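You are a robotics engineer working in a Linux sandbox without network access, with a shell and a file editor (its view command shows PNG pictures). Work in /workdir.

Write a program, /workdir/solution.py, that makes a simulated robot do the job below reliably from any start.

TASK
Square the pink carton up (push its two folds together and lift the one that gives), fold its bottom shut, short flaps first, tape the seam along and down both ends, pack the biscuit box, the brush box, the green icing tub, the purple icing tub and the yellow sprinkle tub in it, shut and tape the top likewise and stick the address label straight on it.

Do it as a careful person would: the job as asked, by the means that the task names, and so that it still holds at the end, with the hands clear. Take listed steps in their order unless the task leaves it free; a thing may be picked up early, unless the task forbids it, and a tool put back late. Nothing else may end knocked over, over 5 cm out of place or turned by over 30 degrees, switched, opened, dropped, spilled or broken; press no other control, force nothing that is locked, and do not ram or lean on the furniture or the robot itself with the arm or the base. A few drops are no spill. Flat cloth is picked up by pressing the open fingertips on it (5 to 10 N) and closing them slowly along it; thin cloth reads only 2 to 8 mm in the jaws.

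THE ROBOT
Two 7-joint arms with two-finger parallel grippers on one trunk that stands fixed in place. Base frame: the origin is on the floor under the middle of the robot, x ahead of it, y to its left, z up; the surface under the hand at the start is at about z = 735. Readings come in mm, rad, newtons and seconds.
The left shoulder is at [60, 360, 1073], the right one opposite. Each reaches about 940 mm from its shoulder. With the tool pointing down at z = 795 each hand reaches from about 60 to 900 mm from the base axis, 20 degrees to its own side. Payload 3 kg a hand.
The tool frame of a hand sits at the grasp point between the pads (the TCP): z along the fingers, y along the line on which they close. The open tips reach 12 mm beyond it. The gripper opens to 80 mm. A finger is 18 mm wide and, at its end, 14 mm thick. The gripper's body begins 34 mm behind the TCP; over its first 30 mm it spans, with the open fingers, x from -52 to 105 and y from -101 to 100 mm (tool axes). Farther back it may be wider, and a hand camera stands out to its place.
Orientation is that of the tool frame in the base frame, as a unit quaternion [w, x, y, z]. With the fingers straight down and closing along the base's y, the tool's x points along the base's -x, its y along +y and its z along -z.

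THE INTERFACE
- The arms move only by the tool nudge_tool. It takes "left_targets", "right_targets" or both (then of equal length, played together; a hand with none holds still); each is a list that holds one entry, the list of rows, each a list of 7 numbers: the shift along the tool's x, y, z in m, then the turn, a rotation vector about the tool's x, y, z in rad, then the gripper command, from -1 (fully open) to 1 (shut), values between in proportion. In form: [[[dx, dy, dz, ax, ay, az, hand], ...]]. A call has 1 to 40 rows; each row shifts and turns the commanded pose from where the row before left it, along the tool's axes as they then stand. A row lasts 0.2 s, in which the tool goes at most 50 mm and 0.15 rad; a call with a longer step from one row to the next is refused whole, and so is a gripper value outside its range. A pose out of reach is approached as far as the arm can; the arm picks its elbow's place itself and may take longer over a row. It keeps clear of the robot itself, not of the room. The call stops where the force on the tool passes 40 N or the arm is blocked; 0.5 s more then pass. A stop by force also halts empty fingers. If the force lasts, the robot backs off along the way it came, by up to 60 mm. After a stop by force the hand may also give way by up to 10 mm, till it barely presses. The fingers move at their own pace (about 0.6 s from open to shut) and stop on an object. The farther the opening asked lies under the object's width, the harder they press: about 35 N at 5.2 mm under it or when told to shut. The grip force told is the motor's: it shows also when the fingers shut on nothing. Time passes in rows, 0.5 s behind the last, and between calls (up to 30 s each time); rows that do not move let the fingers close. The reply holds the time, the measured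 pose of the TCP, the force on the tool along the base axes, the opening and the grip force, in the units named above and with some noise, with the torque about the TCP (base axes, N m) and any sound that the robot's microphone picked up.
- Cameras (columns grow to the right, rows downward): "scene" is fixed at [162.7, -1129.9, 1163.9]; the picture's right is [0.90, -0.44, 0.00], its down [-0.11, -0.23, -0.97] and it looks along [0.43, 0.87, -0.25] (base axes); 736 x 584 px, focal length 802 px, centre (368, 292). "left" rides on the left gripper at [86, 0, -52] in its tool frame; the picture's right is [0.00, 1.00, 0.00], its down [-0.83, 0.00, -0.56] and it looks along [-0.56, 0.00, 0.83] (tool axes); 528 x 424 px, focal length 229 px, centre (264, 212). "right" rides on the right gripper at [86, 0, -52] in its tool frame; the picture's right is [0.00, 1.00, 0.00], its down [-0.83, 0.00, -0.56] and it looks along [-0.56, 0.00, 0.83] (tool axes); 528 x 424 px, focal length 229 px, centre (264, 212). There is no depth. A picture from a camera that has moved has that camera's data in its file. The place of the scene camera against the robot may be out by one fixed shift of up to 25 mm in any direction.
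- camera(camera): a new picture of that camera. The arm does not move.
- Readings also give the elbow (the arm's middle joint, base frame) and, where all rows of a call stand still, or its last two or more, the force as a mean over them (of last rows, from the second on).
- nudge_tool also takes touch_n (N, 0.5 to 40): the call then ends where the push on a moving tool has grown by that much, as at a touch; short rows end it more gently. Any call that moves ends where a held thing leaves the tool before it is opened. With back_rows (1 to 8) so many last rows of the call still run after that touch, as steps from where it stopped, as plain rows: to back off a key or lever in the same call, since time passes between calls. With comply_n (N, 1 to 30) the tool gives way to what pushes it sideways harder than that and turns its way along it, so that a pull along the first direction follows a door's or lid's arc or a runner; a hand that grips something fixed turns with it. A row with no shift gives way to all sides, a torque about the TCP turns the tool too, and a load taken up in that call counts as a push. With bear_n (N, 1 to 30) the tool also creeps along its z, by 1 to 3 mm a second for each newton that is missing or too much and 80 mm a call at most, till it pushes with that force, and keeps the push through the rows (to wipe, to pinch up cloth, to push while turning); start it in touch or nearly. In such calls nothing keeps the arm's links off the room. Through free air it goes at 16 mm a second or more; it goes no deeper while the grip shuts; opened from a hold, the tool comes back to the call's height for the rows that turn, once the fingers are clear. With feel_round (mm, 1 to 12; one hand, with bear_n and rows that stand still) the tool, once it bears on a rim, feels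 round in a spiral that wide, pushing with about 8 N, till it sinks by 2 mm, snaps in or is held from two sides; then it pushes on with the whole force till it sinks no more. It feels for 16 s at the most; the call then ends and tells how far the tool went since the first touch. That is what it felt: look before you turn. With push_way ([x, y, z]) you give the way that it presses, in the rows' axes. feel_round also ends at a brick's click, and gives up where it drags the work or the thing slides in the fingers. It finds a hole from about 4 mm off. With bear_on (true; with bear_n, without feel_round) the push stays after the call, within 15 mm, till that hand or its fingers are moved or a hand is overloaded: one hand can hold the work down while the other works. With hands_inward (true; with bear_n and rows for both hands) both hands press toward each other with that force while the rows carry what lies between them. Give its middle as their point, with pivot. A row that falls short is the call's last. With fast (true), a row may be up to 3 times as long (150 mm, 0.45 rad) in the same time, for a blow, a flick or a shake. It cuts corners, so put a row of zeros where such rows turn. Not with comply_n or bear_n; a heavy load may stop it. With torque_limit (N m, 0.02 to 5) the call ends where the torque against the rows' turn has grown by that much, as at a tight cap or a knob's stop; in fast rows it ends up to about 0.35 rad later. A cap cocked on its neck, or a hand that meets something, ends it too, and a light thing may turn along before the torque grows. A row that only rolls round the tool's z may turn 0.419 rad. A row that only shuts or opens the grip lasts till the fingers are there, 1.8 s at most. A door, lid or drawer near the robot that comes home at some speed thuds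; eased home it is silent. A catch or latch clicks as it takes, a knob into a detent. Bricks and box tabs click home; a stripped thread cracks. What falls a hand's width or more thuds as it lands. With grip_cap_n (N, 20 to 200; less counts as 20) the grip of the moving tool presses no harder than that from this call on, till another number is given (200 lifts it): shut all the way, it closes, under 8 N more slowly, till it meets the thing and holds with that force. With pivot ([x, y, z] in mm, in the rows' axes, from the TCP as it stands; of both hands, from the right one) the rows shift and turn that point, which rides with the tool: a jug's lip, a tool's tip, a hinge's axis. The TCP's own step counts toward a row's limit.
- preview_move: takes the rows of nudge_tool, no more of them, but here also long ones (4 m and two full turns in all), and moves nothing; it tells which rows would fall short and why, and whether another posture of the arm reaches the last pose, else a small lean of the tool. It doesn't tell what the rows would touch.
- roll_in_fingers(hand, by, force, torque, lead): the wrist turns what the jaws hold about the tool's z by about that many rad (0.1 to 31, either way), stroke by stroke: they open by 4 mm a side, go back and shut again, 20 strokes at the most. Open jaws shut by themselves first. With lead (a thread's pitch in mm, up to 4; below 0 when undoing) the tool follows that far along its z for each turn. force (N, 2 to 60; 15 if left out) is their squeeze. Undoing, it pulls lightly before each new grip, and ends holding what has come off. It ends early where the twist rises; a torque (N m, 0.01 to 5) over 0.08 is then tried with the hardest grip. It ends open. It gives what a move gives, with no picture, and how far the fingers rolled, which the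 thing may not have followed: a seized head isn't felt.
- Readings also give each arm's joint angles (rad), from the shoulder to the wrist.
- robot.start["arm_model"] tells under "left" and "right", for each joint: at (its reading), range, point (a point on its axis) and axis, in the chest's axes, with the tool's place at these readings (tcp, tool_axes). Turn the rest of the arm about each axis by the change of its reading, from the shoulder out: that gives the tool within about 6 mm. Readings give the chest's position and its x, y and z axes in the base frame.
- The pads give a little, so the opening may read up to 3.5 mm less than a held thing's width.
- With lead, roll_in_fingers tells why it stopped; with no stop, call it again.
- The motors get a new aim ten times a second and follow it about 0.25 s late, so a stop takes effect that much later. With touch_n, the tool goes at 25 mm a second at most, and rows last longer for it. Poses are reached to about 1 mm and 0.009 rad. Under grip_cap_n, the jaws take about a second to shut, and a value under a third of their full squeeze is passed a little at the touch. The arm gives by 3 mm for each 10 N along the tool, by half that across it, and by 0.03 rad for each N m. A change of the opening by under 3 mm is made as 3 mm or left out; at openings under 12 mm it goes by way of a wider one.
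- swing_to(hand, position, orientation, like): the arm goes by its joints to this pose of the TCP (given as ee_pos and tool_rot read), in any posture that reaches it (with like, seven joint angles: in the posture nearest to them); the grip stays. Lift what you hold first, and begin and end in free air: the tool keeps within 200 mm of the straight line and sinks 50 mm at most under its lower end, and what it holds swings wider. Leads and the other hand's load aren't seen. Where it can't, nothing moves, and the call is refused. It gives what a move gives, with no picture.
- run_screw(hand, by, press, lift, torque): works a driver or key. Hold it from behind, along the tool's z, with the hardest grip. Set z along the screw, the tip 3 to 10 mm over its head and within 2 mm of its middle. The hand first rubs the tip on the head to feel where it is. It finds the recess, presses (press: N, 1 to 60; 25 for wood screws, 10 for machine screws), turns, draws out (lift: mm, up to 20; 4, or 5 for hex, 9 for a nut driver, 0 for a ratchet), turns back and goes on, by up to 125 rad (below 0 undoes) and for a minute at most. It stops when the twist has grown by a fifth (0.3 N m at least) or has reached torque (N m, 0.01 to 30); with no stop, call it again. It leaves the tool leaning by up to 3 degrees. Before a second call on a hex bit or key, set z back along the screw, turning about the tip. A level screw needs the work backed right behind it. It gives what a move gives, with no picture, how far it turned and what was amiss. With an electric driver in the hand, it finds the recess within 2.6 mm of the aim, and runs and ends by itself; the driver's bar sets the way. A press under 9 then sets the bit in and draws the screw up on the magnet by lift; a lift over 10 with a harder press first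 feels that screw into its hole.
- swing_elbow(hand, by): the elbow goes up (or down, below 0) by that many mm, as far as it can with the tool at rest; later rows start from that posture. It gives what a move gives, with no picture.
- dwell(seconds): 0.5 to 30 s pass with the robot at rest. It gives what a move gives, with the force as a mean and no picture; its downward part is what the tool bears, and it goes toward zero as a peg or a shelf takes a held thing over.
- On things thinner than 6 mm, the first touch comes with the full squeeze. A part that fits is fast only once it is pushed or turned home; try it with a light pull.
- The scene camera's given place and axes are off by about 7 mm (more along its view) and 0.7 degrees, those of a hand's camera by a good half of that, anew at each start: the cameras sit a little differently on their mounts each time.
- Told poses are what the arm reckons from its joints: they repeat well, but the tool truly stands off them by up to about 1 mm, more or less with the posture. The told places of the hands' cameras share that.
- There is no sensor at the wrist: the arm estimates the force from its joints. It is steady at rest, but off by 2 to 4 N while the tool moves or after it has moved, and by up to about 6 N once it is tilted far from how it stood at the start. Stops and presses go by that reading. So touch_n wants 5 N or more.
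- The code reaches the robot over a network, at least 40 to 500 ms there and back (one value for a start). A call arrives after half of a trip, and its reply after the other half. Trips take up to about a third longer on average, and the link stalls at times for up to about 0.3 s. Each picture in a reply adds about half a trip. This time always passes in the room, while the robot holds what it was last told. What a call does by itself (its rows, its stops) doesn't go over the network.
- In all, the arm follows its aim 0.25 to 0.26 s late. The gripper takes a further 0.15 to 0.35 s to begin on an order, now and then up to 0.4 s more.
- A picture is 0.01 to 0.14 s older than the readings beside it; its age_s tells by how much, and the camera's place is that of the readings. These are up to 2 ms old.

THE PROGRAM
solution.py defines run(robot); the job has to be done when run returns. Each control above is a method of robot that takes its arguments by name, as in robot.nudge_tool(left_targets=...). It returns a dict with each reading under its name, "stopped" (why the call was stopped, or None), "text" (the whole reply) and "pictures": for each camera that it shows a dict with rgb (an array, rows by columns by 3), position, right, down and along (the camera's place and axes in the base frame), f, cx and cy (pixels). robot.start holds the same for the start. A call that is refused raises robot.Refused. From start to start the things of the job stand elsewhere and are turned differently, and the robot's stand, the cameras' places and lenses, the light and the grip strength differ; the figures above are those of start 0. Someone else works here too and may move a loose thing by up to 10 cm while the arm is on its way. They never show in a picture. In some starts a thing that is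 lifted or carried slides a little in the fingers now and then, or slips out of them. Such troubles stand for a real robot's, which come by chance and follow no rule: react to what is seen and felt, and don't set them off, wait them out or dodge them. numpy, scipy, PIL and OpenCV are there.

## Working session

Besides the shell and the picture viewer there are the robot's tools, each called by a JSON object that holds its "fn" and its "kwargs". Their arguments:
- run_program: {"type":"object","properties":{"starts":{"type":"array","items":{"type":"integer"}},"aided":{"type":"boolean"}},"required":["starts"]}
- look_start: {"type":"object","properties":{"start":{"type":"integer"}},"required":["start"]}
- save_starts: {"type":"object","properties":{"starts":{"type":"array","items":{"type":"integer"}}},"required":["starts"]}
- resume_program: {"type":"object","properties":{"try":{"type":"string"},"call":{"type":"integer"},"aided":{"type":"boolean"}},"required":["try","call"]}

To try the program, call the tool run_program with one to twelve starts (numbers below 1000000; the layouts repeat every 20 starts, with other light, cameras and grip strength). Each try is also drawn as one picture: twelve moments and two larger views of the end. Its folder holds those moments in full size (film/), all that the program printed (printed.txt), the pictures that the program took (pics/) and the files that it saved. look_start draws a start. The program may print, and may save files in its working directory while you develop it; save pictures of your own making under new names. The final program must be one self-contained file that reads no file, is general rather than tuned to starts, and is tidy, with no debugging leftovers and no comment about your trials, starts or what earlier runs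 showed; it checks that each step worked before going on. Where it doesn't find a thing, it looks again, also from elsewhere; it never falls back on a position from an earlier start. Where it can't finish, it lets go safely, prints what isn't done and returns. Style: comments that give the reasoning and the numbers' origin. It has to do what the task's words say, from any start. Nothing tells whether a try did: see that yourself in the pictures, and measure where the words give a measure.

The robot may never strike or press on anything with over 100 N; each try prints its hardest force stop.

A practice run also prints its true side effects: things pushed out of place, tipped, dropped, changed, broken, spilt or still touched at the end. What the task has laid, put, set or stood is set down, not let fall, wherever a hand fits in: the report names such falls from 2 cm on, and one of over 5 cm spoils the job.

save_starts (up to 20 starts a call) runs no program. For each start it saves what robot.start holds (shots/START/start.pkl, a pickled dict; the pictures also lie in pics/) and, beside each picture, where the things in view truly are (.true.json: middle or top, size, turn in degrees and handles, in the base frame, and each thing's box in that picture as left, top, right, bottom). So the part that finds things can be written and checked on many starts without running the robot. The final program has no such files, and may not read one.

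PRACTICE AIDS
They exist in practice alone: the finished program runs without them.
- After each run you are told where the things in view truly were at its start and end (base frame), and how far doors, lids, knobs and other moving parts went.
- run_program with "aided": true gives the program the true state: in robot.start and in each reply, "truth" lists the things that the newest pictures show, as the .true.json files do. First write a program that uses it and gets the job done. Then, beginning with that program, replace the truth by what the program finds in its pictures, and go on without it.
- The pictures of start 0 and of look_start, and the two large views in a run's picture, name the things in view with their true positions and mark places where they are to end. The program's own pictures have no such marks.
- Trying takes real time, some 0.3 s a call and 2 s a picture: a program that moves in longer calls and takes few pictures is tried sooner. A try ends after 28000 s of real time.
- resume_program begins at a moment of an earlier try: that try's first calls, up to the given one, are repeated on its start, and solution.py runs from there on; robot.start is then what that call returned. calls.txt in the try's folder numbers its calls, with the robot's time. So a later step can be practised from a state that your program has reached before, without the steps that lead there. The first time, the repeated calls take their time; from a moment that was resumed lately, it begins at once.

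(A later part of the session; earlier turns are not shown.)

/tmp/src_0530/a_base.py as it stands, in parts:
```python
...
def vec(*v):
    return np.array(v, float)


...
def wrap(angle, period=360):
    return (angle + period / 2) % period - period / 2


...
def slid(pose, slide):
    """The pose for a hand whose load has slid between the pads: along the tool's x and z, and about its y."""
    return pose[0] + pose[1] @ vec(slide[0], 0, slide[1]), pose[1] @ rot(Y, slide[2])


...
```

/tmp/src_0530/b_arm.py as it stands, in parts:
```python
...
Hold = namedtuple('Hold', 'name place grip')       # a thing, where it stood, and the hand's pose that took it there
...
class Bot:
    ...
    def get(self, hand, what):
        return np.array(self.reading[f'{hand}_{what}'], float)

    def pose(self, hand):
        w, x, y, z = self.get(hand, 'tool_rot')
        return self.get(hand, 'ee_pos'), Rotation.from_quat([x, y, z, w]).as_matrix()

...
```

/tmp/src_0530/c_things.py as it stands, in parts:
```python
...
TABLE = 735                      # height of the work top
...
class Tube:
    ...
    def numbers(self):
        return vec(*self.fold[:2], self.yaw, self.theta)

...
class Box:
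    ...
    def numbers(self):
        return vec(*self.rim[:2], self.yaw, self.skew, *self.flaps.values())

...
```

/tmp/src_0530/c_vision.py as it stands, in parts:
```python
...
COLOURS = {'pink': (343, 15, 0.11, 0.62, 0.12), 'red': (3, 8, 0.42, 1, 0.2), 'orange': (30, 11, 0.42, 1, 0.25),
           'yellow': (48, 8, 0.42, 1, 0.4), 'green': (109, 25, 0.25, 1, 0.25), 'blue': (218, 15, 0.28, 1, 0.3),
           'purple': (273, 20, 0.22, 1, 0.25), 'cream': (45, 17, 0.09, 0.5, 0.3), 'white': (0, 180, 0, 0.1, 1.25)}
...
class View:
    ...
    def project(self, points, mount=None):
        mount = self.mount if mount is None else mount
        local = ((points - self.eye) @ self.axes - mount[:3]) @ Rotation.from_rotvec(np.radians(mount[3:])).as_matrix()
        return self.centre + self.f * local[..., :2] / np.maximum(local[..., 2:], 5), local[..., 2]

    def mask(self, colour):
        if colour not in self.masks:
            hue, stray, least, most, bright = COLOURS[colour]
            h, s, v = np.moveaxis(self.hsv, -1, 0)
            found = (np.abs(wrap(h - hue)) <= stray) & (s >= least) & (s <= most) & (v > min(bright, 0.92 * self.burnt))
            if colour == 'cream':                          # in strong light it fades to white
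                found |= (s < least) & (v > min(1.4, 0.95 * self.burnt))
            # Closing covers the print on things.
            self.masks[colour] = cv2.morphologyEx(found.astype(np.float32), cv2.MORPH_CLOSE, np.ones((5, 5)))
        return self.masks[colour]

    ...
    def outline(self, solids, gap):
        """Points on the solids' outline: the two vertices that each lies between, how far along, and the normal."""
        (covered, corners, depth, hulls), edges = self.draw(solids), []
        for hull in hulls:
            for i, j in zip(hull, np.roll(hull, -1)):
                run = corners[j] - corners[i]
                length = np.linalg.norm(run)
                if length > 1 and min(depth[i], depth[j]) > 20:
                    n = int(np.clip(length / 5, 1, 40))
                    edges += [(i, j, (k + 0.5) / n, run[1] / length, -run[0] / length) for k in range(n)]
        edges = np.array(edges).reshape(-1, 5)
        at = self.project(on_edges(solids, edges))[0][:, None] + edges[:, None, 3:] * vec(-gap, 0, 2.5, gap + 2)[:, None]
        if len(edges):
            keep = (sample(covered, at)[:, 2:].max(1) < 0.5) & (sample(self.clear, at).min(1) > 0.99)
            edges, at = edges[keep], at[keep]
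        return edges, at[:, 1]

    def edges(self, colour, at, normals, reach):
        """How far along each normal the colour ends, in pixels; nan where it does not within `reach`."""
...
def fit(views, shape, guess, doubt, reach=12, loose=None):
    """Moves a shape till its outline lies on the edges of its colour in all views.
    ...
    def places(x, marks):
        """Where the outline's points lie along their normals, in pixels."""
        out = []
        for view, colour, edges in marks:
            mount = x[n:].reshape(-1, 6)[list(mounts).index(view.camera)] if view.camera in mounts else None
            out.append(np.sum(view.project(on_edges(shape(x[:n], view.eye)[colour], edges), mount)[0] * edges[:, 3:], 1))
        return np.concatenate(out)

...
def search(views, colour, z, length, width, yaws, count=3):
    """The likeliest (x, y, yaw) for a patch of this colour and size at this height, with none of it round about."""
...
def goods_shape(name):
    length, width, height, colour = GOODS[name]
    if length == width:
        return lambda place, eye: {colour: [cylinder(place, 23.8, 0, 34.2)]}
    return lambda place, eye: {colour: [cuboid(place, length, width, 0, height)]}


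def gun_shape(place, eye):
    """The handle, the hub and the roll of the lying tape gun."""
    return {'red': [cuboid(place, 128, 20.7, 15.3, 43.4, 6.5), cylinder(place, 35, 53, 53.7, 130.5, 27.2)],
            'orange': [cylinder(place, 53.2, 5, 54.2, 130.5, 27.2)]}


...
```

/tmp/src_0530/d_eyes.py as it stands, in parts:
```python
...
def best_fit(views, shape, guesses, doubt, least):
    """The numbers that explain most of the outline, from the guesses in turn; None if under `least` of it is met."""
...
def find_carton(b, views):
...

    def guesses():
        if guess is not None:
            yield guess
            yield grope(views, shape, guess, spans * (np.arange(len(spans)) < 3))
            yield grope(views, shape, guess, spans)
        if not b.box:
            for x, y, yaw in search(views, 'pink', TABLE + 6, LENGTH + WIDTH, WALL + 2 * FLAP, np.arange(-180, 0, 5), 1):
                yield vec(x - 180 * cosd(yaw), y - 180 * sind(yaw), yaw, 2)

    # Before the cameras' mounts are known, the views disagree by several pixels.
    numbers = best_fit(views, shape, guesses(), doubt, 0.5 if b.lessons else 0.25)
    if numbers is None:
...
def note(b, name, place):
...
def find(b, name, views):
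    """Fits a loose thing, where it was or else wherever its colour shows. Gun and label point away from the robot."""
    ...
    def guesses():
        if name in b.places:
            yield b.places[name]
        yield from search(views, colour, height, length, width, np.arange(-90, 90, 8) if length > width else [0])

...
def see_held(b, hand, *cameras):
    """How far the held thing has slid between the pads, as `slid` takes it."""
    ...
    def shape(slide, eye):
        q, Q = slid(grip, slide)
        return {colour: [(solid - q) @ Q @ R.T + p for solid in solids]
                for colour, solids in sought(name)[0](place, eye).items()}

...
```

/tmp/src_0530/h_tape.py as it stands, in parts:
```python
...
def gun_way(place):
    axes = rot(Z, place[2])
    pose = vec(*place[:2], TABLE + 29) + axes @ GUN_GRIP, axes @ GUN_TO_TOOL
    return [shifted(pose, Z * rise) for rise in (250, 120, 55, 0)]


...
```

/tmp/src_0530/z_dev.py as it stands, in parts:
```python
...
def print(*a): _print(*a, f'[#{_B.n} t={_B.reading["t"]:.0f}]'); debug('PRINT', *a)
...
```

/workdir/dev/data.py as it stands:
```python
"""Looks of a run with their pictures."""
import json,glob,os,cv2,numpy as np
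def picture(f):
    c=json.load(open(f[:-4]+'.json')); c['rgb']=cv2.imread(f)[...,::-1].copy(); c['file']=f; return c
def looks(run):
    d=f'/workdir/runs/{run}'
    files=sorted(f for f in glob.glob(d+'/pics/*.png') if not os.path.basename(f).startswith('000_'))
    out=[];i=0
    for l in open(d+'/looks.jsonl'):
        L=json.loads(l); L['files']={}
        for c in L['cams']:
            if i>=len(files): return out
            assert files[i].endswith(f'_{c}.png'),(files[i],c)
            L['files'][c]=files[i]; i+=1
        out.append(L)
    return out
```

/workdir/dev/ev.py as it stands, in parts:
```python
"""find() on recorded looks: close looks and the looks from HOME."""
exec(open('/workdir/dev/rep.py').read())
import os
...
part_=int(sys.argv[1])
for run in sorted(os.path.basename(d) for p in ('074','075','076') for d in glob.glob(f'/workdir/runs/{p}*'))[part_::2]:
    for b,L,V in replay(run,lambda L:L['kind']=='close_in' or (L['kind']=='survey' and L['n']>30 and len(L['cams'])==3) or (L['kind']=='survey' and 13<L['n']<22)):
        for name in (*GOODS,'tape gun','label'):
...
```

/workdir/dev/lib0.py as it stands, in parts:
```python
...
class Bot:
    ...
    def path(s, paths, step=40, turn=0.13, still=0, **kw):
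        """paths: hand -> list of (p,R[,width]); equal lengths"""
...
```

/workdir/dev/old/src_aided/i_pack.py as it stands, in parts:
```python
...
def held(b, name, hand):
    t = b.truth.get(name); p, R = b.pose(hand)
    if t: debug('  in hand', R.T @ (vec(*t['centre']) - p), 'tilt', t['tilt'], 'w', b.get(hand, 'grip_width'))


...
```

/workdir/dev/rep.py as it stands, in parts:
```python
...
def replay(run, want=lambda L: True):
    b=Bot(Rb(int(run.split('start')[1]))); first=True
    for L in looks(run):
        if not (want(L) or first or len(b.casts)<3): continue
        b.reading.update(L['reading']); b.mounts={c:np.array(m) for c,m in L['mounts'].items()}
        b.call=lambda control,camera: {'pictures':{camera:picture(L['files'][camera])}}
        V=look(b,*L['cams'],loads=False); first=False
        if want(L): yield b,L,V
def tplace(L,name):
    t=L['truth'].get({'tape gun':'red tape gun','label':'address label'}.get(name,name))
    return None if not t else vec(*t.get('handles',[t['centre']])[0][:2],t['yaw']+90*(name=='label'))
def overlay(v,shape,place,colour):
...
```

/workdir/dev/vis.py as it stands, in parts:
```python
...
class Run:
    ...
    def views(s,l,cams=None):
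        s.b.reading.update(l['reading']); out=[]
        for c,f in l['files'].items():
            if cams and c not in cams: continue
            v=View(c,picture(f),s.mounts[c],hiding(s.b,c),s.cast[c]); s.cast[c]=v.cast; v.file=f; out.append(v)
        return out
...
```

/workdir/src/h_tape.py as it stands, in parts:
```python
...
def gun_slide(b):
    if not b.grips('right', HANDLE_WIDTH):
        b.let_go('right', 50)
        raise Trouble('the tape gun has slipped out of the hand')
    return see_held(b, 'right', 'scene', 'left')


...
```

```bash
cd /workdir; python3 - <<'E'
import re
def sub(f,a,b):
    s=open(f).read(); assert s.count(a)==1,(f,a,s.count(a)); open(f,'w').write(s.replace(a,b))
f='src/c_vision.py'
sub(f,"""           'yellow': (48, 8, 0.42, 1, 0.4), 'green'""","""           'yellow': (53, 13, 0.42, 1, 0.4), 'green'""")
sub(f,"""            found = (np.abs(wrap(h - hue)) <= stray) & (s >= least) & (s <= most) & (v > min(bright, 0.92 * self.burnt))
            if colour == 'cream':                          # in strong light it fades to white
                found |= (s < least) & (v > min(1.4, 0.95 * self.burnt))
""","""            if colour in ('yellow', 'green', 'blue', 'purple'):        # glare washes these glossy things out
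                least = np.where(v > min(1.15, 0.92 * self.burnt), 0.6 * least, least)
            found = (np.abs(wrap(h - hue)) <= stray) & (s >= least) & (s <= most) & (v > min(bright, 0.92 * self.burnt))
            if colour == 'cream':                                      # in strong light it fades to white
                found |= (s < least) & (v > min(1.4, 0.95 * self.burnt))
""")
sub(f,"""                if len(edges):
                    marks.append((view, colour, edges))
                    offsets.append(view.edges(colour, at, edges[:, 3:], span))
""","""                if len(edges):
                    # The shapes are good to a millimetre at best, so from near by that is the unit, not a pixel.
                    zoom = max(1, view.f / np.linalg.norm(np.vstack(solids).mean(0) - view.eye))
                    offsets.append(view.edges(colour, at, edges[:, 3:] * zoom, span))
                    marks.append((view, colour, edges * vec(1, 1, 1, 1 / zoom, 1 / zoom)))
""")
f='src/d_eyes.py'
sub(f,"""    def guesses():
        if name in b.places:
            yield b.places[name]
        yield from search(views, colour, height, length, width, np.arange(-90, 90, 8) if length > width else [0])

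    # Pale patches abound, so they have to fit better.
    place = best_fit(views, shape, guesses(), vec(30, 30, 20), 0.62 if colour in ('cream', 'white') else 0.45)
    if place is not None:
        note(b, name, place)
    return place is not None
""","""    def guesses(views):
        if name in b.places:
            yield b.places[name]
        yield from search(views, colour, height, length, width, np.arange(-90, 90, 8) if length > width else [0])

    # Pale patches abound, so they have to fit better. What other things hide from most views has to fit well in one.
    attempts = [(views, 0.62 if colour in ('cream', 'white') else 0.45)] + [([view], 0.8) for view in views[:0:-1]]
    for some, least in attempts:
        if (place := best_fit(some, shape, guesses(some), vec(30, 30, 20), least)) is not None:
            note(b, name, place)
            return True
    return False
""")
E
time (python3 dev/ev.py 0 > /tmp/e0.txt &  python3 dev/ev.py 1 > /tmp/e1.txt; wait); cat /tmp/e0.txt; cat /tmp/e1.txt
```

```text
076_start103 81 biscuit box near False nan [0.6 0.6 0.2 0. ]
076_start103 193 biscuit box near False nan [0.6 0.6 0.2 0.2]
('biscuit box', 'high') 17 found 17 err [2.5 3.5 3.6] share [ 84.1  84.1 100. ]
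('biscuit box', 'near') 16 found 14 err [1.4 2.7 2.8] share [79.4 82.  96.5]
('biscuit box', 'survey') 10 found 10 err [1.8 2.6 3.9] share [63.  63.4 69. ]
('brush box', 'high') 20 found 20 err [1.4 2.4 3.6] share [ 94.5  99.8 100. ]
('brush box', 'near') 17 found 17 err [1.5 2.3 3.4] share [ 93.5  95.  100. ]
('brush box', 'survey') 11 found 10 err [2.1 2.7 3.7] share [54.6 65.8 82. ]
('green icing tub', 'high') 20 found 20 err [1.5 2.1 2.6] share [ 81.6  97.1 100. ]
('green icing tub', 'near') 19 found 19 err [1.3 2.  2.9] share [64.3 69.1 83.7]
('green icing tub', 'survey') 5 found 4 err [0.7 2.3 2.9] share [60.5 64.8 74.8]
('label', 'high') 8 found 8 err [1.4 2.6 3.3] share [100. 100. 100.]
('label', 'near') 8 found 8 err [1.3 2.6 3.7] share [100. 100. 100.]
('label', 'survey') 13 found 11 err [1.8 2.5 3.5] share [78.9 87.5 92.9]
('purple icing tub', 'high') 20 found 20 err [1.2 2.6 4.1] share [ 86.8  89.5 100. ]
('purple icing tub', 'near') 20 found 20 err [1.5 2.8 3.7] share [65.9 65.9 80.4]
('purple icing tub', 'survey') 6 found 5 err [2.1 2.8 2.9] share [48.6 55.2 71.2]
('tape gun', 'near') 60 found 60 err [2.  3.2 4.5] share [76.1 77.8 83. ]
('tape gun', 'survey') 11 found 11 err [2.  3.1 4.4] share [76.6 79.7 87.8]
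('yellow sprinkle tub', 'high') 18 found 18 err [1.5 2.4 3.3] share [78.9 84.2 97.4]
('yellow sprinkle tub', 'near') 18 found 18 err [1.7 2.8 3.7] share [72.7 76.6 96.6]
('yellow sprinkle tub', 'survey') 9 found 8 err [2.5 3.7 3.8] share [50.  50.9 68.2]
('biscuit box', 'high') 15 found 15 err [1.1 2.3 2.4] share [ 97.8 100.  100. ]
('biscuit box', 'near') 13 found 13 err [1.  1.7 1.8] share [85.4 86.1 99. ]
('biscuit box', 'survey') 17 found 15 err [2.  4.8 5. ] share [64.8 73.1 95.7]
('brush box', 'high') 15 found 15 err [1.8 2.3 2.4] share [100. 100. 100.]
('brush box', 'near') 14 found 14 err [1.9 2.6 3.1] share [89.7 89.8 99.5]
('brush box', 'survey') 18 found 18 err [1.6 3.  3.6] share [46.1 53.3 85.4]
('green icing tub', 'high') 18 found 18 err [1.8 2.6 3.2] share [ 94.7  96.6 100. ]
('green icing tub', 'near') 17 found 17 err [2.  3.2 3.6] share [63.6 81.5 93. ]
('green icing tub', 'survey') 10 found 10 err [0.9 2.  3.7] share [54.  67.2 73.8]
('label', 'high') 4 found 4 err [1.5 1.5 1.5] share [100. 100. 100.]
('label', 'near') 4 found 4 err [1.4 1.7 1.8] share [96.7 97.2 99.2]
('label', 'survey') 19 found 19 err [1.5 2.7 3.2] share [68.6 74.1 90.3]
('purple icing tub', 'high') 20 found 20 err [0.7 2.5 3.1] share [84.2 86.8 96.1]
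('purple icing tub', 'near') 17 found 17 err [1.2 2.8 3.8] share [61.4 65.6 83.3]
('purple icing tub', 'survey') 14 found 12 err [2.3 2.5 2.6] share [63.  71.5 87.5]
('tape gun', 'near') 54 found 54 err [1.6 3.2 3.8] share [74.2 78.  82.4]
('tape gun', 'survey') 19 found 18 err [1.9 3.3 7. ] share [74.6 77.3 83.9]
('yellow sprinkle tub', 'high') 17 found 17 err [0.9 2.2 2.4] share [78.9 81.6 86.8]
('yellow sprinkle tub', 'near') 15 found 15 err [1.3 2.5 3.5] share [61.4 66.2 77.8]
('yellow sprinkle tub', 'survey') 14 found 10 err [1.5 1.9 2.9] share [50.  51.2 69.3]
real	0m39.353s
user	1m9.705s
sys	0m0.685s
```

```bash
cd /workdir; cat > /tmp/a.py <<'E'
exec(open('/workdir/dev/rep.py').read())
for b,L,V in replay('076_start103',lambda L:L['n']==81):
    sh=goods_shape('biscuit box'); p,s,n=fit(V,sh,tplace(L,'biscuit box'),vec(30,30,20),20); print(p,s,n,b.mounts['right'])
    v=V[0]; e,at=v.outline(sh(p,v.eye)['cream'],3); print(np.round(v.edges('cream',at,e[:,3:],7),1))
    cv2.imwrite('/workdir/v/a.png',cv2.resize(np.hstack([x[130:350,170:360] for x in np.hsplit(overlay(v,sh,p,'cream'),2)]),None,fx=3,fy=3))
E
python3 /tmp/a.py
```

```text
[785.4 117.7  73.1] 0.6185567010309279 60 [-1.4 -2.2 -3.9 -0.   0.3 -0. ]
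[-0.4 -0.5 -0.6 -1.  -1.  -1.  -1.5 -1.5 -1.5 -1.8 -1.8 -1.9 -2.3 -2.4 -2.2 -2.5 -2.8 -3.  -3.  -3.3 -3.5 -3.4 -3.6 -3.9 -4.2 -4.1 -4.1 -4.5 -4.7 -5.1  nan  nan -5.2 -5.4 -5.4 -5.5 -5.7 -5.9 -6.
 -6.1 -6.2 -6.3 -6.4 -6.5 -6.6 -6.7  nan  nan  0.4  0.2  0.2 -0.  -0.4 -0.3 -0.6 -0.4 -0.8 -0.6 -1.  -1.2 -1.2 -1.4 -1.5 -1.7 -1.7 -1.8 -2.2 -2.3 -2.6 -2.9 -2.9 -3.4 -3.6 -3.9 -4.  -4.2 -4.4 -3.5
 -1.8 -1.5  0.3  0.8  0.7  0.4  0.2  0.8  0.8  0.  -0.5 -0.6 -0.8 -0.8 -0.9 -0.8 -1.1 -1.6 -1.3]
```

View /workdir/v/a.png

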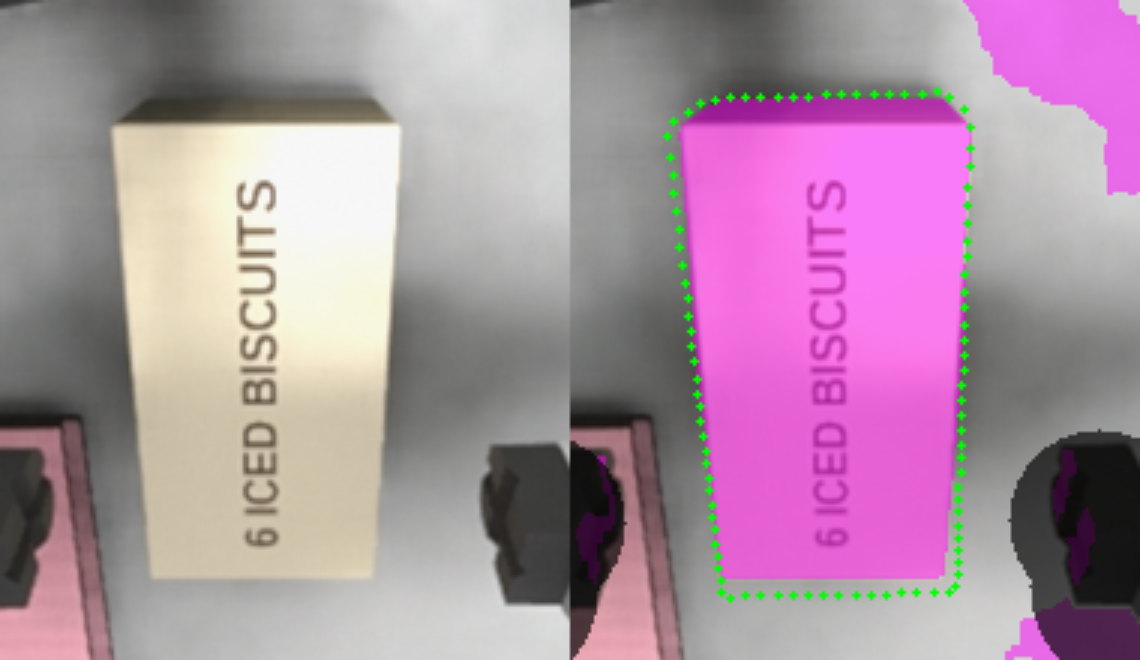

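```bash
cd /workdir; cat > /tmp/sub.py <<'E'
def sub(f,a,b):
    f='/workdir/src/'+f if '/' not in f else f
    s=open(f).read(); assert s.count(a)==1,(f,a,s.count(a)); open(f,'w').write(s.replace(a,b))
E
python3 - <<'E'
exec(open('/tmp/sub.py').read())
f='d_eyes.py'
sub(f,"""    def guesses(views):
        if name in b.places:
            yield b.places[name]
        yield from search(views, colour, height, length, width, np.arange(-90, 90, 8) if length > width else [0])
""","""    def scaled(numbers, eye):
        # From near by, a few millimetres of doubt in the camera's height make some percent of the size.
        return {colour: [solid + (solid - vec(*numbers[:2], 0)) * vec(1, 1, 0) * numbers[3] / 100 for solid in solids]
                for colour, solids in shape(numbers[:3], eye).items()}

    def guesses(views):
        if name in b.places:
            yield np.r_[b.places[name], 0]
        for place in search(views, colour, height, length, width, np.arange(-90, 90, 8) if length > width else [0]):
            yield np.r_[place, 0]
""")
sub(f,"""        if (place := best_fit(some, shape, guesses(some), vec(30, 30, 20), least)) is not None:
            note(b, name, place)
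""","""        if (numbers := best_fit(some, scaled, guesses(some), vec(30, 30, 20, 1.5), least)) is not None:
            note(b, name, numbers[:3])
""")
E
time (python3 dev/ev.py 0 > /tmp/e0.txt &  python3 dev/ev.py 1 > /tmp/e1.txt; wait); cat /tmp/e0.txt; grep -v "^(" /tmp/e1.txt; grep "gun\|bisc" /tmp/e1.txt
```

```text
('biscuit box', 'high') 17 found 17 err [2.2 3.1 3.3] share [ 84.1  91.  100. ]
('biscuit box', 'near') 16 found 16 err [1.3 3.3 4.4] share [85.3 90.5 97.9]
('biscuit box', 'survey') 10 found 10 err [1.8 2.6 4. ] share [63.  63.4 70.2]
('brush box', 'high') 20 found 20 err [1.3 2.1 3.5] share [ 98.1 100.  100. ]
('brush box', 'near') 17 found 17 err [1.  2.2 2.7] share [100. 100. 100.]
('brush box', 'survey') 11 found 10 err [2.1 2.9 3.1] share [55.2 66.8 81.4]
('green icing tub', 'high') 20 found 20 err [1.5 2.2 2.7] share [ 81.6  99.5 100. ]
('green icing tub', 'near') 19 found 19 err [1.3 2.  2.9] share [64.3 69.9 83.7]
('green icing tub', 'survey') 5 found 4 err [0.9 2.3 2.9] share [60.5 64.8 74.8]
('label', 'high') 8 found 8 err [1.8 2.7 3.1] share [100. 100. 100.]
('label', 'near') 8 found 8 err [1.8 3.1 3.6] share [98.3 98.4 99.2]
('label', 'survey') 13 found 11 err [1.4 2.2 3.6] share [78.9 85.9 91.7]
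('purple icing tub', 'high') 20 found 20 err [1.3 2.5 4.1] share [ 86.8  91.8 100. ]
('purple icing tub', 'near') 20 found 20 err [1.5 3.4 3.7] share [63.6 65.9 83.7]
('purple icing tub', 'survey') 6 found 5 err [1.8 2.8 2.9] share [48.6 57.7 72.5]
('tape gun', 'near') 60 found 60 err [1.9 3.2 4.7] share [75.5 78.7 83.1]
('tape gun', 'survey') 11 found 11 err [1.9 3.2 4.4] share [77.  80.1 87.6]
('yellow sprinkle tub', 'high') 18 found 18 err [1.6 2.5 3.3] share [ 81.6  86.1 100. ]
('yellow sprinkle tub', 'near') 18 found 18 err [1.7 2.7 3.6] share [75.  77.3 97.7]
('yellow sprinkle tub', 'survey') 9 found 8 err [2.5 3.7 3.8] share [50.  50.9 68.2]
('biscuit box', 'high') 15 found 15 err [1.1 2.1 2.5] share [ 95.7 100.  100. ]
('biscuit box', 'near') 13 found 13 err [1.3 2.1 2.5] share [ 85.   87.4 100. ]
('biscuit box', 'survey') 17 found 15 err [2.  4.9 5.1] share [63.4 64.9 95.8]
('tape gun', 'near') 54 found 54 err [2.1 3.4 3.8] share [76.6 78.8 82.5]
('tape gun', 'survey') 19 found 18 err [2.  3.3 7.8] share [77.9 79.5 84.4]
real	0m39.577s
user	1m10.488s
sys	0m0.662s
```

```bash
cd /workdir; cat > dev/ev2.py <<'E'
exec(open('/workdir/dev/rep.py').read())
import os
_fit=fit; last=[]
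def fit(*a,**k):
    r=_fit(*a,**k); last.append((r[0],r[1],r[2])); return r
ims=[]
for run in sorted(os.path.basename(d) for p in ('074','075') for d in glob.glob(f'/workdir/runs/{p}*')):
    for b,L,V in replay(run,lambda L:L['step'].startswith('taping') and L['kind'] in('close_in','see_held')):
        if L['kind']=='close_in':
            if tplace(L,'tape gun') is None: continue
            b.places['tape gun']=tplace(L,'tape gun'); find(b,'tape gun',V); place=b.places['tape gun']; continue
        if b.pose('right')[1][2,2]<-0.5: continue
        grip=gun_way(place)[3]; b.held['right']=Hold('tape gun',place,grip); last.clear()
        _look=look; look=lambda *a,**k: V; s=see_held(b,'right','scene','left'); look=_look
        t=L['truth'].get('red tape gun'); p,R=b.pose('right')
        tr=grip[1].T@(vec(*place[:2],TABLE+29)-grip[0])-R.T@(vec(*t['handles'][0])-p)
        best=max(last,key=lambda r:r[1]**2*r[2])
        print(run,L['n'],s,'best',best[0],round(best[1],2),best[2],'true',tr)
        if best[1]<0.45 and len(ims)<4:
            sh=lambda sl,eye:{c:[(x-slid(grip,sl)[0])@slid(grip,sl)[1]@R.T+p for x in ss] for c,ss in gun_shape(place,eye).items()}
            at=V[0].project(p[None])[0][0].astype(int); o=np.hsplit(overlay(V[0],sh,best[0],'orange'),2)[1]
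            o=np.pad(o,((150,150),(150,150),(0,0))); ims.append(o[at[1]+30:at[1]+380,at[0]+30:at[0]+280])
cv2.imwrite('/workdir/v/a.png',cv2.resize(np.hstack(ims),None,fx=1.7,fy=1.7))
E
python3 dev/ev2.py
```

```text
074_start1 134 [-3.  -1.7 -0.2] best [-3.  -1.7 -0.2] 0.59 106 true [-1.5 -0.1 -0.4]
074_start1 480 [-3.3 -1.2  0.3] best [-3.3 -1.2  0.3] 0.59 113 true [-3.4  0.4  0.2]
074_start11 168 [0. 0. 0.] best [-8.1  0.4 -0.2] 0.35 39 true [-5.4 -0.3  2. ]
074_start15 131 [-2.9 -0.3  0.6] best [-2.9 -0.3  0.6] 0.65 113 true [-1.1 -0.1 -0.2]
074_start15 486 [-1.6 -0.2  0.4] best [-1.6 -0.2  0.4] 0.64 108 true [-1.1 -0.2  0.2]
074_start18 134 [0. 0. 0.] best [-2.1 -0.8  0.8] 0.4 58 true [ 0.4  0.  -0.4]
074_start18 421 [0. 0. 0.] best [ 0.  -1.8  0.4] 0.4 63 true [ 0.8 -0.5 -0.8]
074_start19 134 [-4.7  1.1  0.2] best [-4.7  1.1  0.2] 0.64 116 true [-2.9 -0.   1.4]
074_start19 445 [-5.3  0.5  0.2] best [-5.3  0.5  0.2] 0.64 116 true [-3.7 -0.8  1.1]
074_start2 119 [-1.8 -0.9  0.4] best [-1.8 -0.9  0.4] 0.51 70 true [-0.3 -0.1  0.6]
074_start2 444 [-3.2 -1.4  0.1] best [-3.2 -1.4  0.1] 0.49 67 true [-1.3 -0.4 -0. ]
074_start3 138 [-2.9  0.  -0.1] best [-2.9  0.  -0.1] 0.59 103 true [-1.5  0.8  0.4]
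074_start3 426 [-1.8 -1.1 -0.1] best [-1.8 -1.1 -0.1] 0.62 108 true [-0.3 -0.2 -0.2]
074_start5 134 [-0.2 -1.9 -0. ] best [-0.2 -1.9 -0. ] 0.59 100 true [ 1.4 -0.2 -0.4]
074_start5 449 [-0.8 -1.4  0.3] best [-0.8 -1.4  0.3] 0.63 107 true [ 0.3  0.3 -0.4]
074_start6 118 [0. 0. 0.] best [-3.4 -2.6  0.5] 0.39 61 true [-0.2  0.1  0.7]
074_start6 453 [0. 0. 0.] best [-1.1 -3.5 -0.1] 0.33 55 true [ 1.9 -1.3  0.3]
074_start9 118 [-1.9 -1.3 -0.5] best [-1.9 -1.3 -0.5] 0.61 120 true [-0.   0.1  1.8]
074_start9 492 [ 0.6 -2.   0.4] best [ 0.6 -2.   0.4] 0.64 125 true [ 1.2 -0.5  0.1]
075_start100 118 [-2.9  0.5 -0.5] best [-2.9  0.5 -0.5] 0.62 105 true [-1.4  0.2  0.7]
075_start100 393 [-2.4  0.8 -0.5] best [-2.4  0.8 -0.5] 0.62 103 true [-1.   0.7  1.1]
075_start104 155 [-5.9  0.9  0.4] best [-5.9  0.9  0.4] 0.45 64 true [-5.1  0.9  1.6]
075_start104 454 [0. 0. 0.] best [-5.1  1.7  1. ] 0.4 54 true [-2.9  1.   1.8]
075_start104 559 [0. 0. 0.] best [-7.3  0.9  0.3] 0.39 49 true [-4.9  0.8  0.9]
075_start107 137 [0. 0. 0.] best [-0.  -2.5 -0.4] 0.44 85 true [1.9 0.7 1.8]
075_start108 125 [ 0.2 -1.  -0.6] best [ 0.2 -1.  -0.6] 0.51 88 true [1.  0.7 0.8]
075_start111 159 [0. 0. 0.] best [-2.2 -1.1 -0.2] 0.27 38 true [-1.7  0.2  1.5]
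075_start111 249 [0. 0. 0.] best [-3.  -1.2 -0.4] 0.25 36 true [-2.4 -0.   1.9]
075_start111 339 [0. 0. 0.] best [-0.6 -1.7 -0.4] 0.26 38 true [0.1 0.5 1.4]
075_start111 427 [0. 0. 0.] best [-3.2 -2.1 -0.9] 0.26 36 true [-1.8 -0.7  1.4]
075_start112 124 [-1.3 -1.2  0.3] best [-1.3 -1.2  0.3] 0.64 119 true [ 0.   0.7 -0.4]
075_start113 139 [0. 0. 0.] best [-2.7 -2.   0. ] 0.45 79 true [-0.5  0.2  0.9]
075_start114 119 [ 0.8 -0.8  0. ] best [ 0.8 -0.8  0. ] 0.59 108 true [1.6 0.  1.3]
075_start114 486 [-0.4 -1.2 -0.4] best [-0.4 -1.2 -0.4] 0.56 106 true [ 0.1 -0.4  0.5]
075_start116 122 [ 1.4 -3.9 -0. ] best [ 1.4 -3.9 -0. ] 0.54 112 true [ 3.6  0.9 -0.8]
075_start116 486 [ 2.4 -3.3  0.4] best [ 2.4 -3.3  0.4] 0.51 98 true [ 4.2 -0.5  0.1]
075_start117 160 [-2.8  0.8  0.8] best [-2.8  0.8  0.8] 0.6 102 true [-0.5 -0.1  1.2]
```

View /workdir/v/a.png

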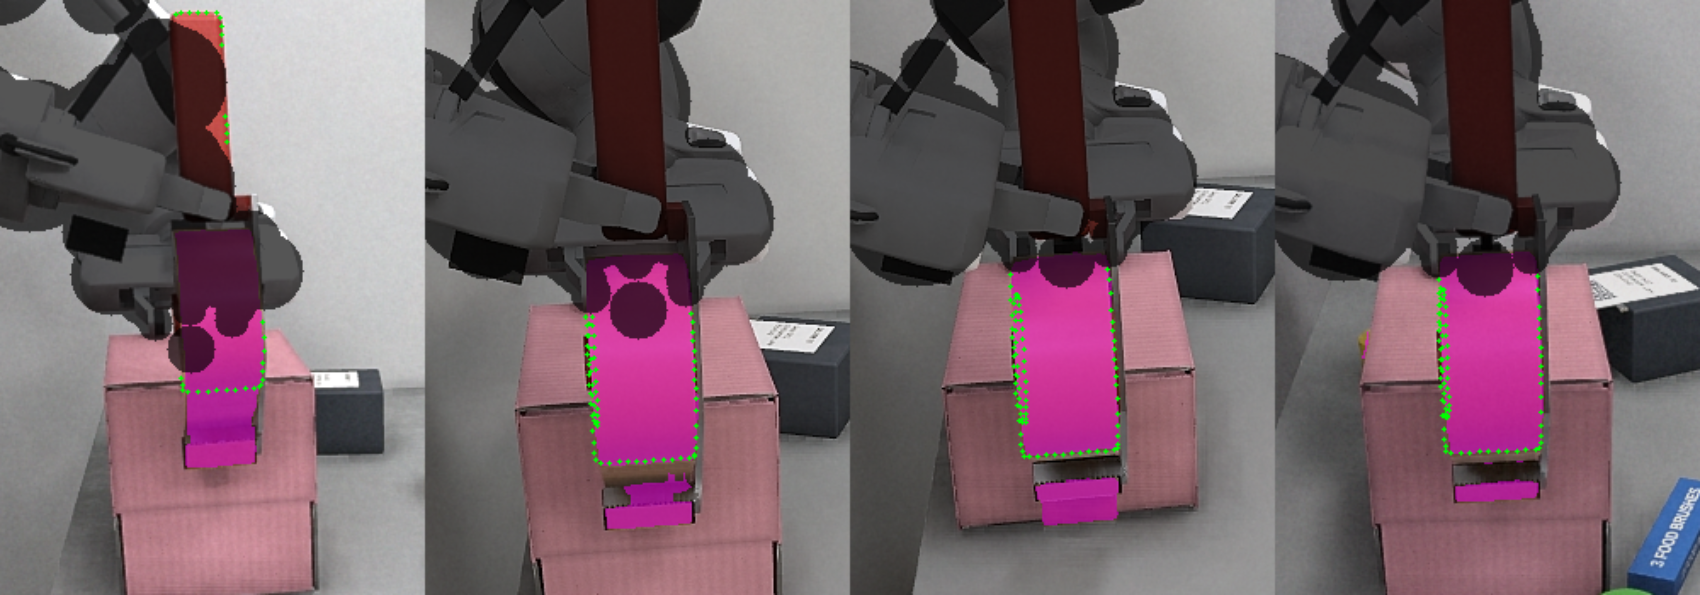

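```bash
cd /workdir; for r in 075_start100 075_start104 075_start114; do grep "fold_short\|fold_long" runs/$r/log.txt | grep -v "ready\|begin" | cut -c1-140; done | head -50; grep -h "carton \[" runs/075_start107/log.txt | sed -n 12,30p | cut -c1-140
```

```text
#70 130s fold_short<shut L[513  56 967] F[3 2 4] w49.6 R[514 -85 966] F[ 1 -2  4] w49.8
#74 135s fold_short<shut L[512  65 887] F[ 1 -6  6] w49.6 R[515 -90 887] F[0 8 9] w49.8
#75 144s dwell<fold_short
#76 148s fold_short<shut L[ 512   45 1043] F[0 2 0] w49.6 R[ 514  -71 1042] F[ 2 -1  1] w49.8
#85 165s fold_long<shut L[613  27 984] F[ 2  2 -1] w79.6 R[410 -54 983] F[1 0 0] w79.6
#86 170s fold_long<shut L[558  24 931] F[ 7  1 11] w79.4 R[466 -52 930] F[-2  1  8] w79.6
#87 179s dwell<fold_long
#88 183s fold_long<shut L[ 564   25 1071] F[2 2 0] w79.4 R[ 459  -53 1072] F[0 0 0] w79.6
#343 630s fold_short<shut L[504  47 893] F[2 3 1] w50.0 R[501 -97 892] F[ 3 -1  1] w49.6
#347 636s fold_short<shut L[505  57 813] F[ 2 -3  2] w50.0 R[ 502 -104  811] F[2 4 3] w49.6
#348 644s dwell<fold_short
#349 649s fold_short<shut L[505  36 971] F[ 1  1 -3] w50.0 R[502 -81 969] F[ 2  0 -2] w49.6
#359 671s fold_long<shut L[611  12 910] F[ 2  1 -3] w80.0 R[392 -62 910] F[ 0  0 -2] w79.6
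#360 676s fold_long<shut L[549  12 858] F[6 0 6] w79.8 R[455 -62 857] F[-2 -1 10] w79.4
#361 685s dwell<fold_long
#362 689s fold_long<shut L[555  14 999] F[2 2 0] w80.0 R[448 -62 999] F[ 2 -1  1] w79.6
#107 205s fold_short<shut L[443  78 967] F[-2  1  4] w49.5 R[442 -66 966] F[ 0 -2  3] w49.8
#111 210s fold_short<shut L[442  85 887] F[ 0 -7  7] w49.6 R[442 -73 887] F[1 8 6] w49.8
#112 219s dwell<fold_short
#113 224s fold_short<shut L[ 442   66 1043] F[-1 -1 -1] w49.6 R[ 442  -52 1043] F[1 0 0] w49.8
#122 244s fold_long<shut L[545  45 984] F[ 1  0 -2] w79.6 R[339 -35 984] F[-1  0  0] w79.9
#123 249s fold_long<shut L[488  43 930] F[ 5 -2 12] w79.5 R[396 -33 930] F[-5 -4  9] w79.9
#124 258s dwell<fold_long
#125 262s fold_long<shut L[ 494   45 1071] F[-1  1  0] w79.6 R[ 389  -34 1072] F[ 0 -1  0] w79.8
#405 777s fold_short<shut L[451  78 891] F[0 0 2] w49.9 R[447 -66 892] F[-1 -1  1] w49.8
#409 783s fold_short<shut L[453  87 811] F[-2 -5  4] w49.9 R[447 -74 811] F[0 4 1] w49.6
#410 792s dwell<fold_short
#411 797s fold_short<shut L[452  65 968] F[-1 -1 -2] w49.9 R[448 -51 970] F[0 0 0] w49.6
#421 820s fold_long<shut L[558  41 910] F[ 2 -1 -1] w79.9 R[337 -31 910] F[-3  0  0] w79.5
#422 825s fold_long<shut L[496  42 858] F[ 4 -2  9] w79.8 R[400 -33 857] F[-5 -1  9] w79.7
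#423 834s dwell<fold_long
#424 838s fold_long<shut L[ 501   42 1000] F[-1 -2 -2] w79.9 R[393 -33 999] F[ 0  0 -1] w79.6
#70 127s fold_short<shut L[440  -4 966] F[0 2 6] w50.0 R[ 439 -146  967] F[ 0 -3  3] w50.0
#74 132s fold_short<shut L[440   2 888] F[ 1 -9  9] w50.0 R[ 440 -154  888] F[1 6 6] w50.0
#75 140s dwell<fold_short
#76 145s fold_short<shut L[ 439  -18 1043] F[ 1 -2 -1] w50.0 R[ 439 -135 1043] F[ 2  0 -3] w50.0
#84 159s fold_long<shut L[542 -37 984] F[4 0 0] w79.9 R[ 336 -115  984] F[ 0 -1 -3] w79.9
#85 164s fold_long<shut L[485 -40 931] F[ 6 -2 10] w79.5 R[ 393 -114  930] F[-2 -3  9] w79.9
#86 173s dwell<fold_long
#87 177s fold_long<shut L[ 492  -38 1072] F[1 1 1] w79.9 R[ 387 -115 1072] F[ 1  0 -2] w79.9
#433 743s fold_short<shut L[448  -4 893] F[0 1 4] w50.0 R[ 443 -147  893] F[ 2 -1 -1] w50.0
#437 748s fold_short<shut L[449   6 812] F[ 0 -4  3] w50.0 R[ 443 -154  813] F[ 1  4 -1] w49.6
#438 757s dwell<fold_short
#439 762s fold_short<shut L[448 -16 970] F[1 0 0] w50.0 R[ 444 -133  971] F[ 2 -1 -2] w49.6
#449 787s fold_long<shut L[555 -41 910] F[4 1 0] w79.9 R[ 335 -111  910] F[ 1 -2 -2] w79.5
#450 792s fold_long<shut L[493 -40 858] F[ 4  2 10] w79.9 R[ 398 -113  856] F[-2 -2  7] w79.5
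#451 801s dwell<fold_long
#452 804s fold_long<shut L[ 499  -39 1000] F[ 1 -1  1] w79.9 R[ 390 -113  999] F[ 2  0 -2] w79.5
   #94 carton [477. -48.  92.  -1.  92.  92.  25.  32.] 0.90/401 err [ 1.8 -1.1  0.6  0.6] true [91. 92. 25. 33.] 
   #129 carton [478. -46.  92.  -2.  92.  92.  24.  33.] 0.82/401 err [ 2.2  0.9  0.6 -0.2] true [91. 92. 25. 33.] 
   #150 carton [527. -40.  85.  -1.  92.  92.  90.  90.] 0.13/22 0.79/142 err [ 1.2 -0.6 -0.6 -3.9] true [94. 92. 47. 33.] 
   #170 carton [539.  42.  87.  -2.  92.  92.  90.  90.] 0.74/138 0.74/139 0.74/139 err [ 1.8 -0.7  0.  -0. ] true [92. 92. 44. 30.] 
   #177 carton [543.  39.  83.  -1.  92.  92.  90.  90.] 0.60/223 0.59/221 0.59/221 err [ 0.2 -3.1 -0.2  0.8] true [91. 92. 90. 18.] BAD
```

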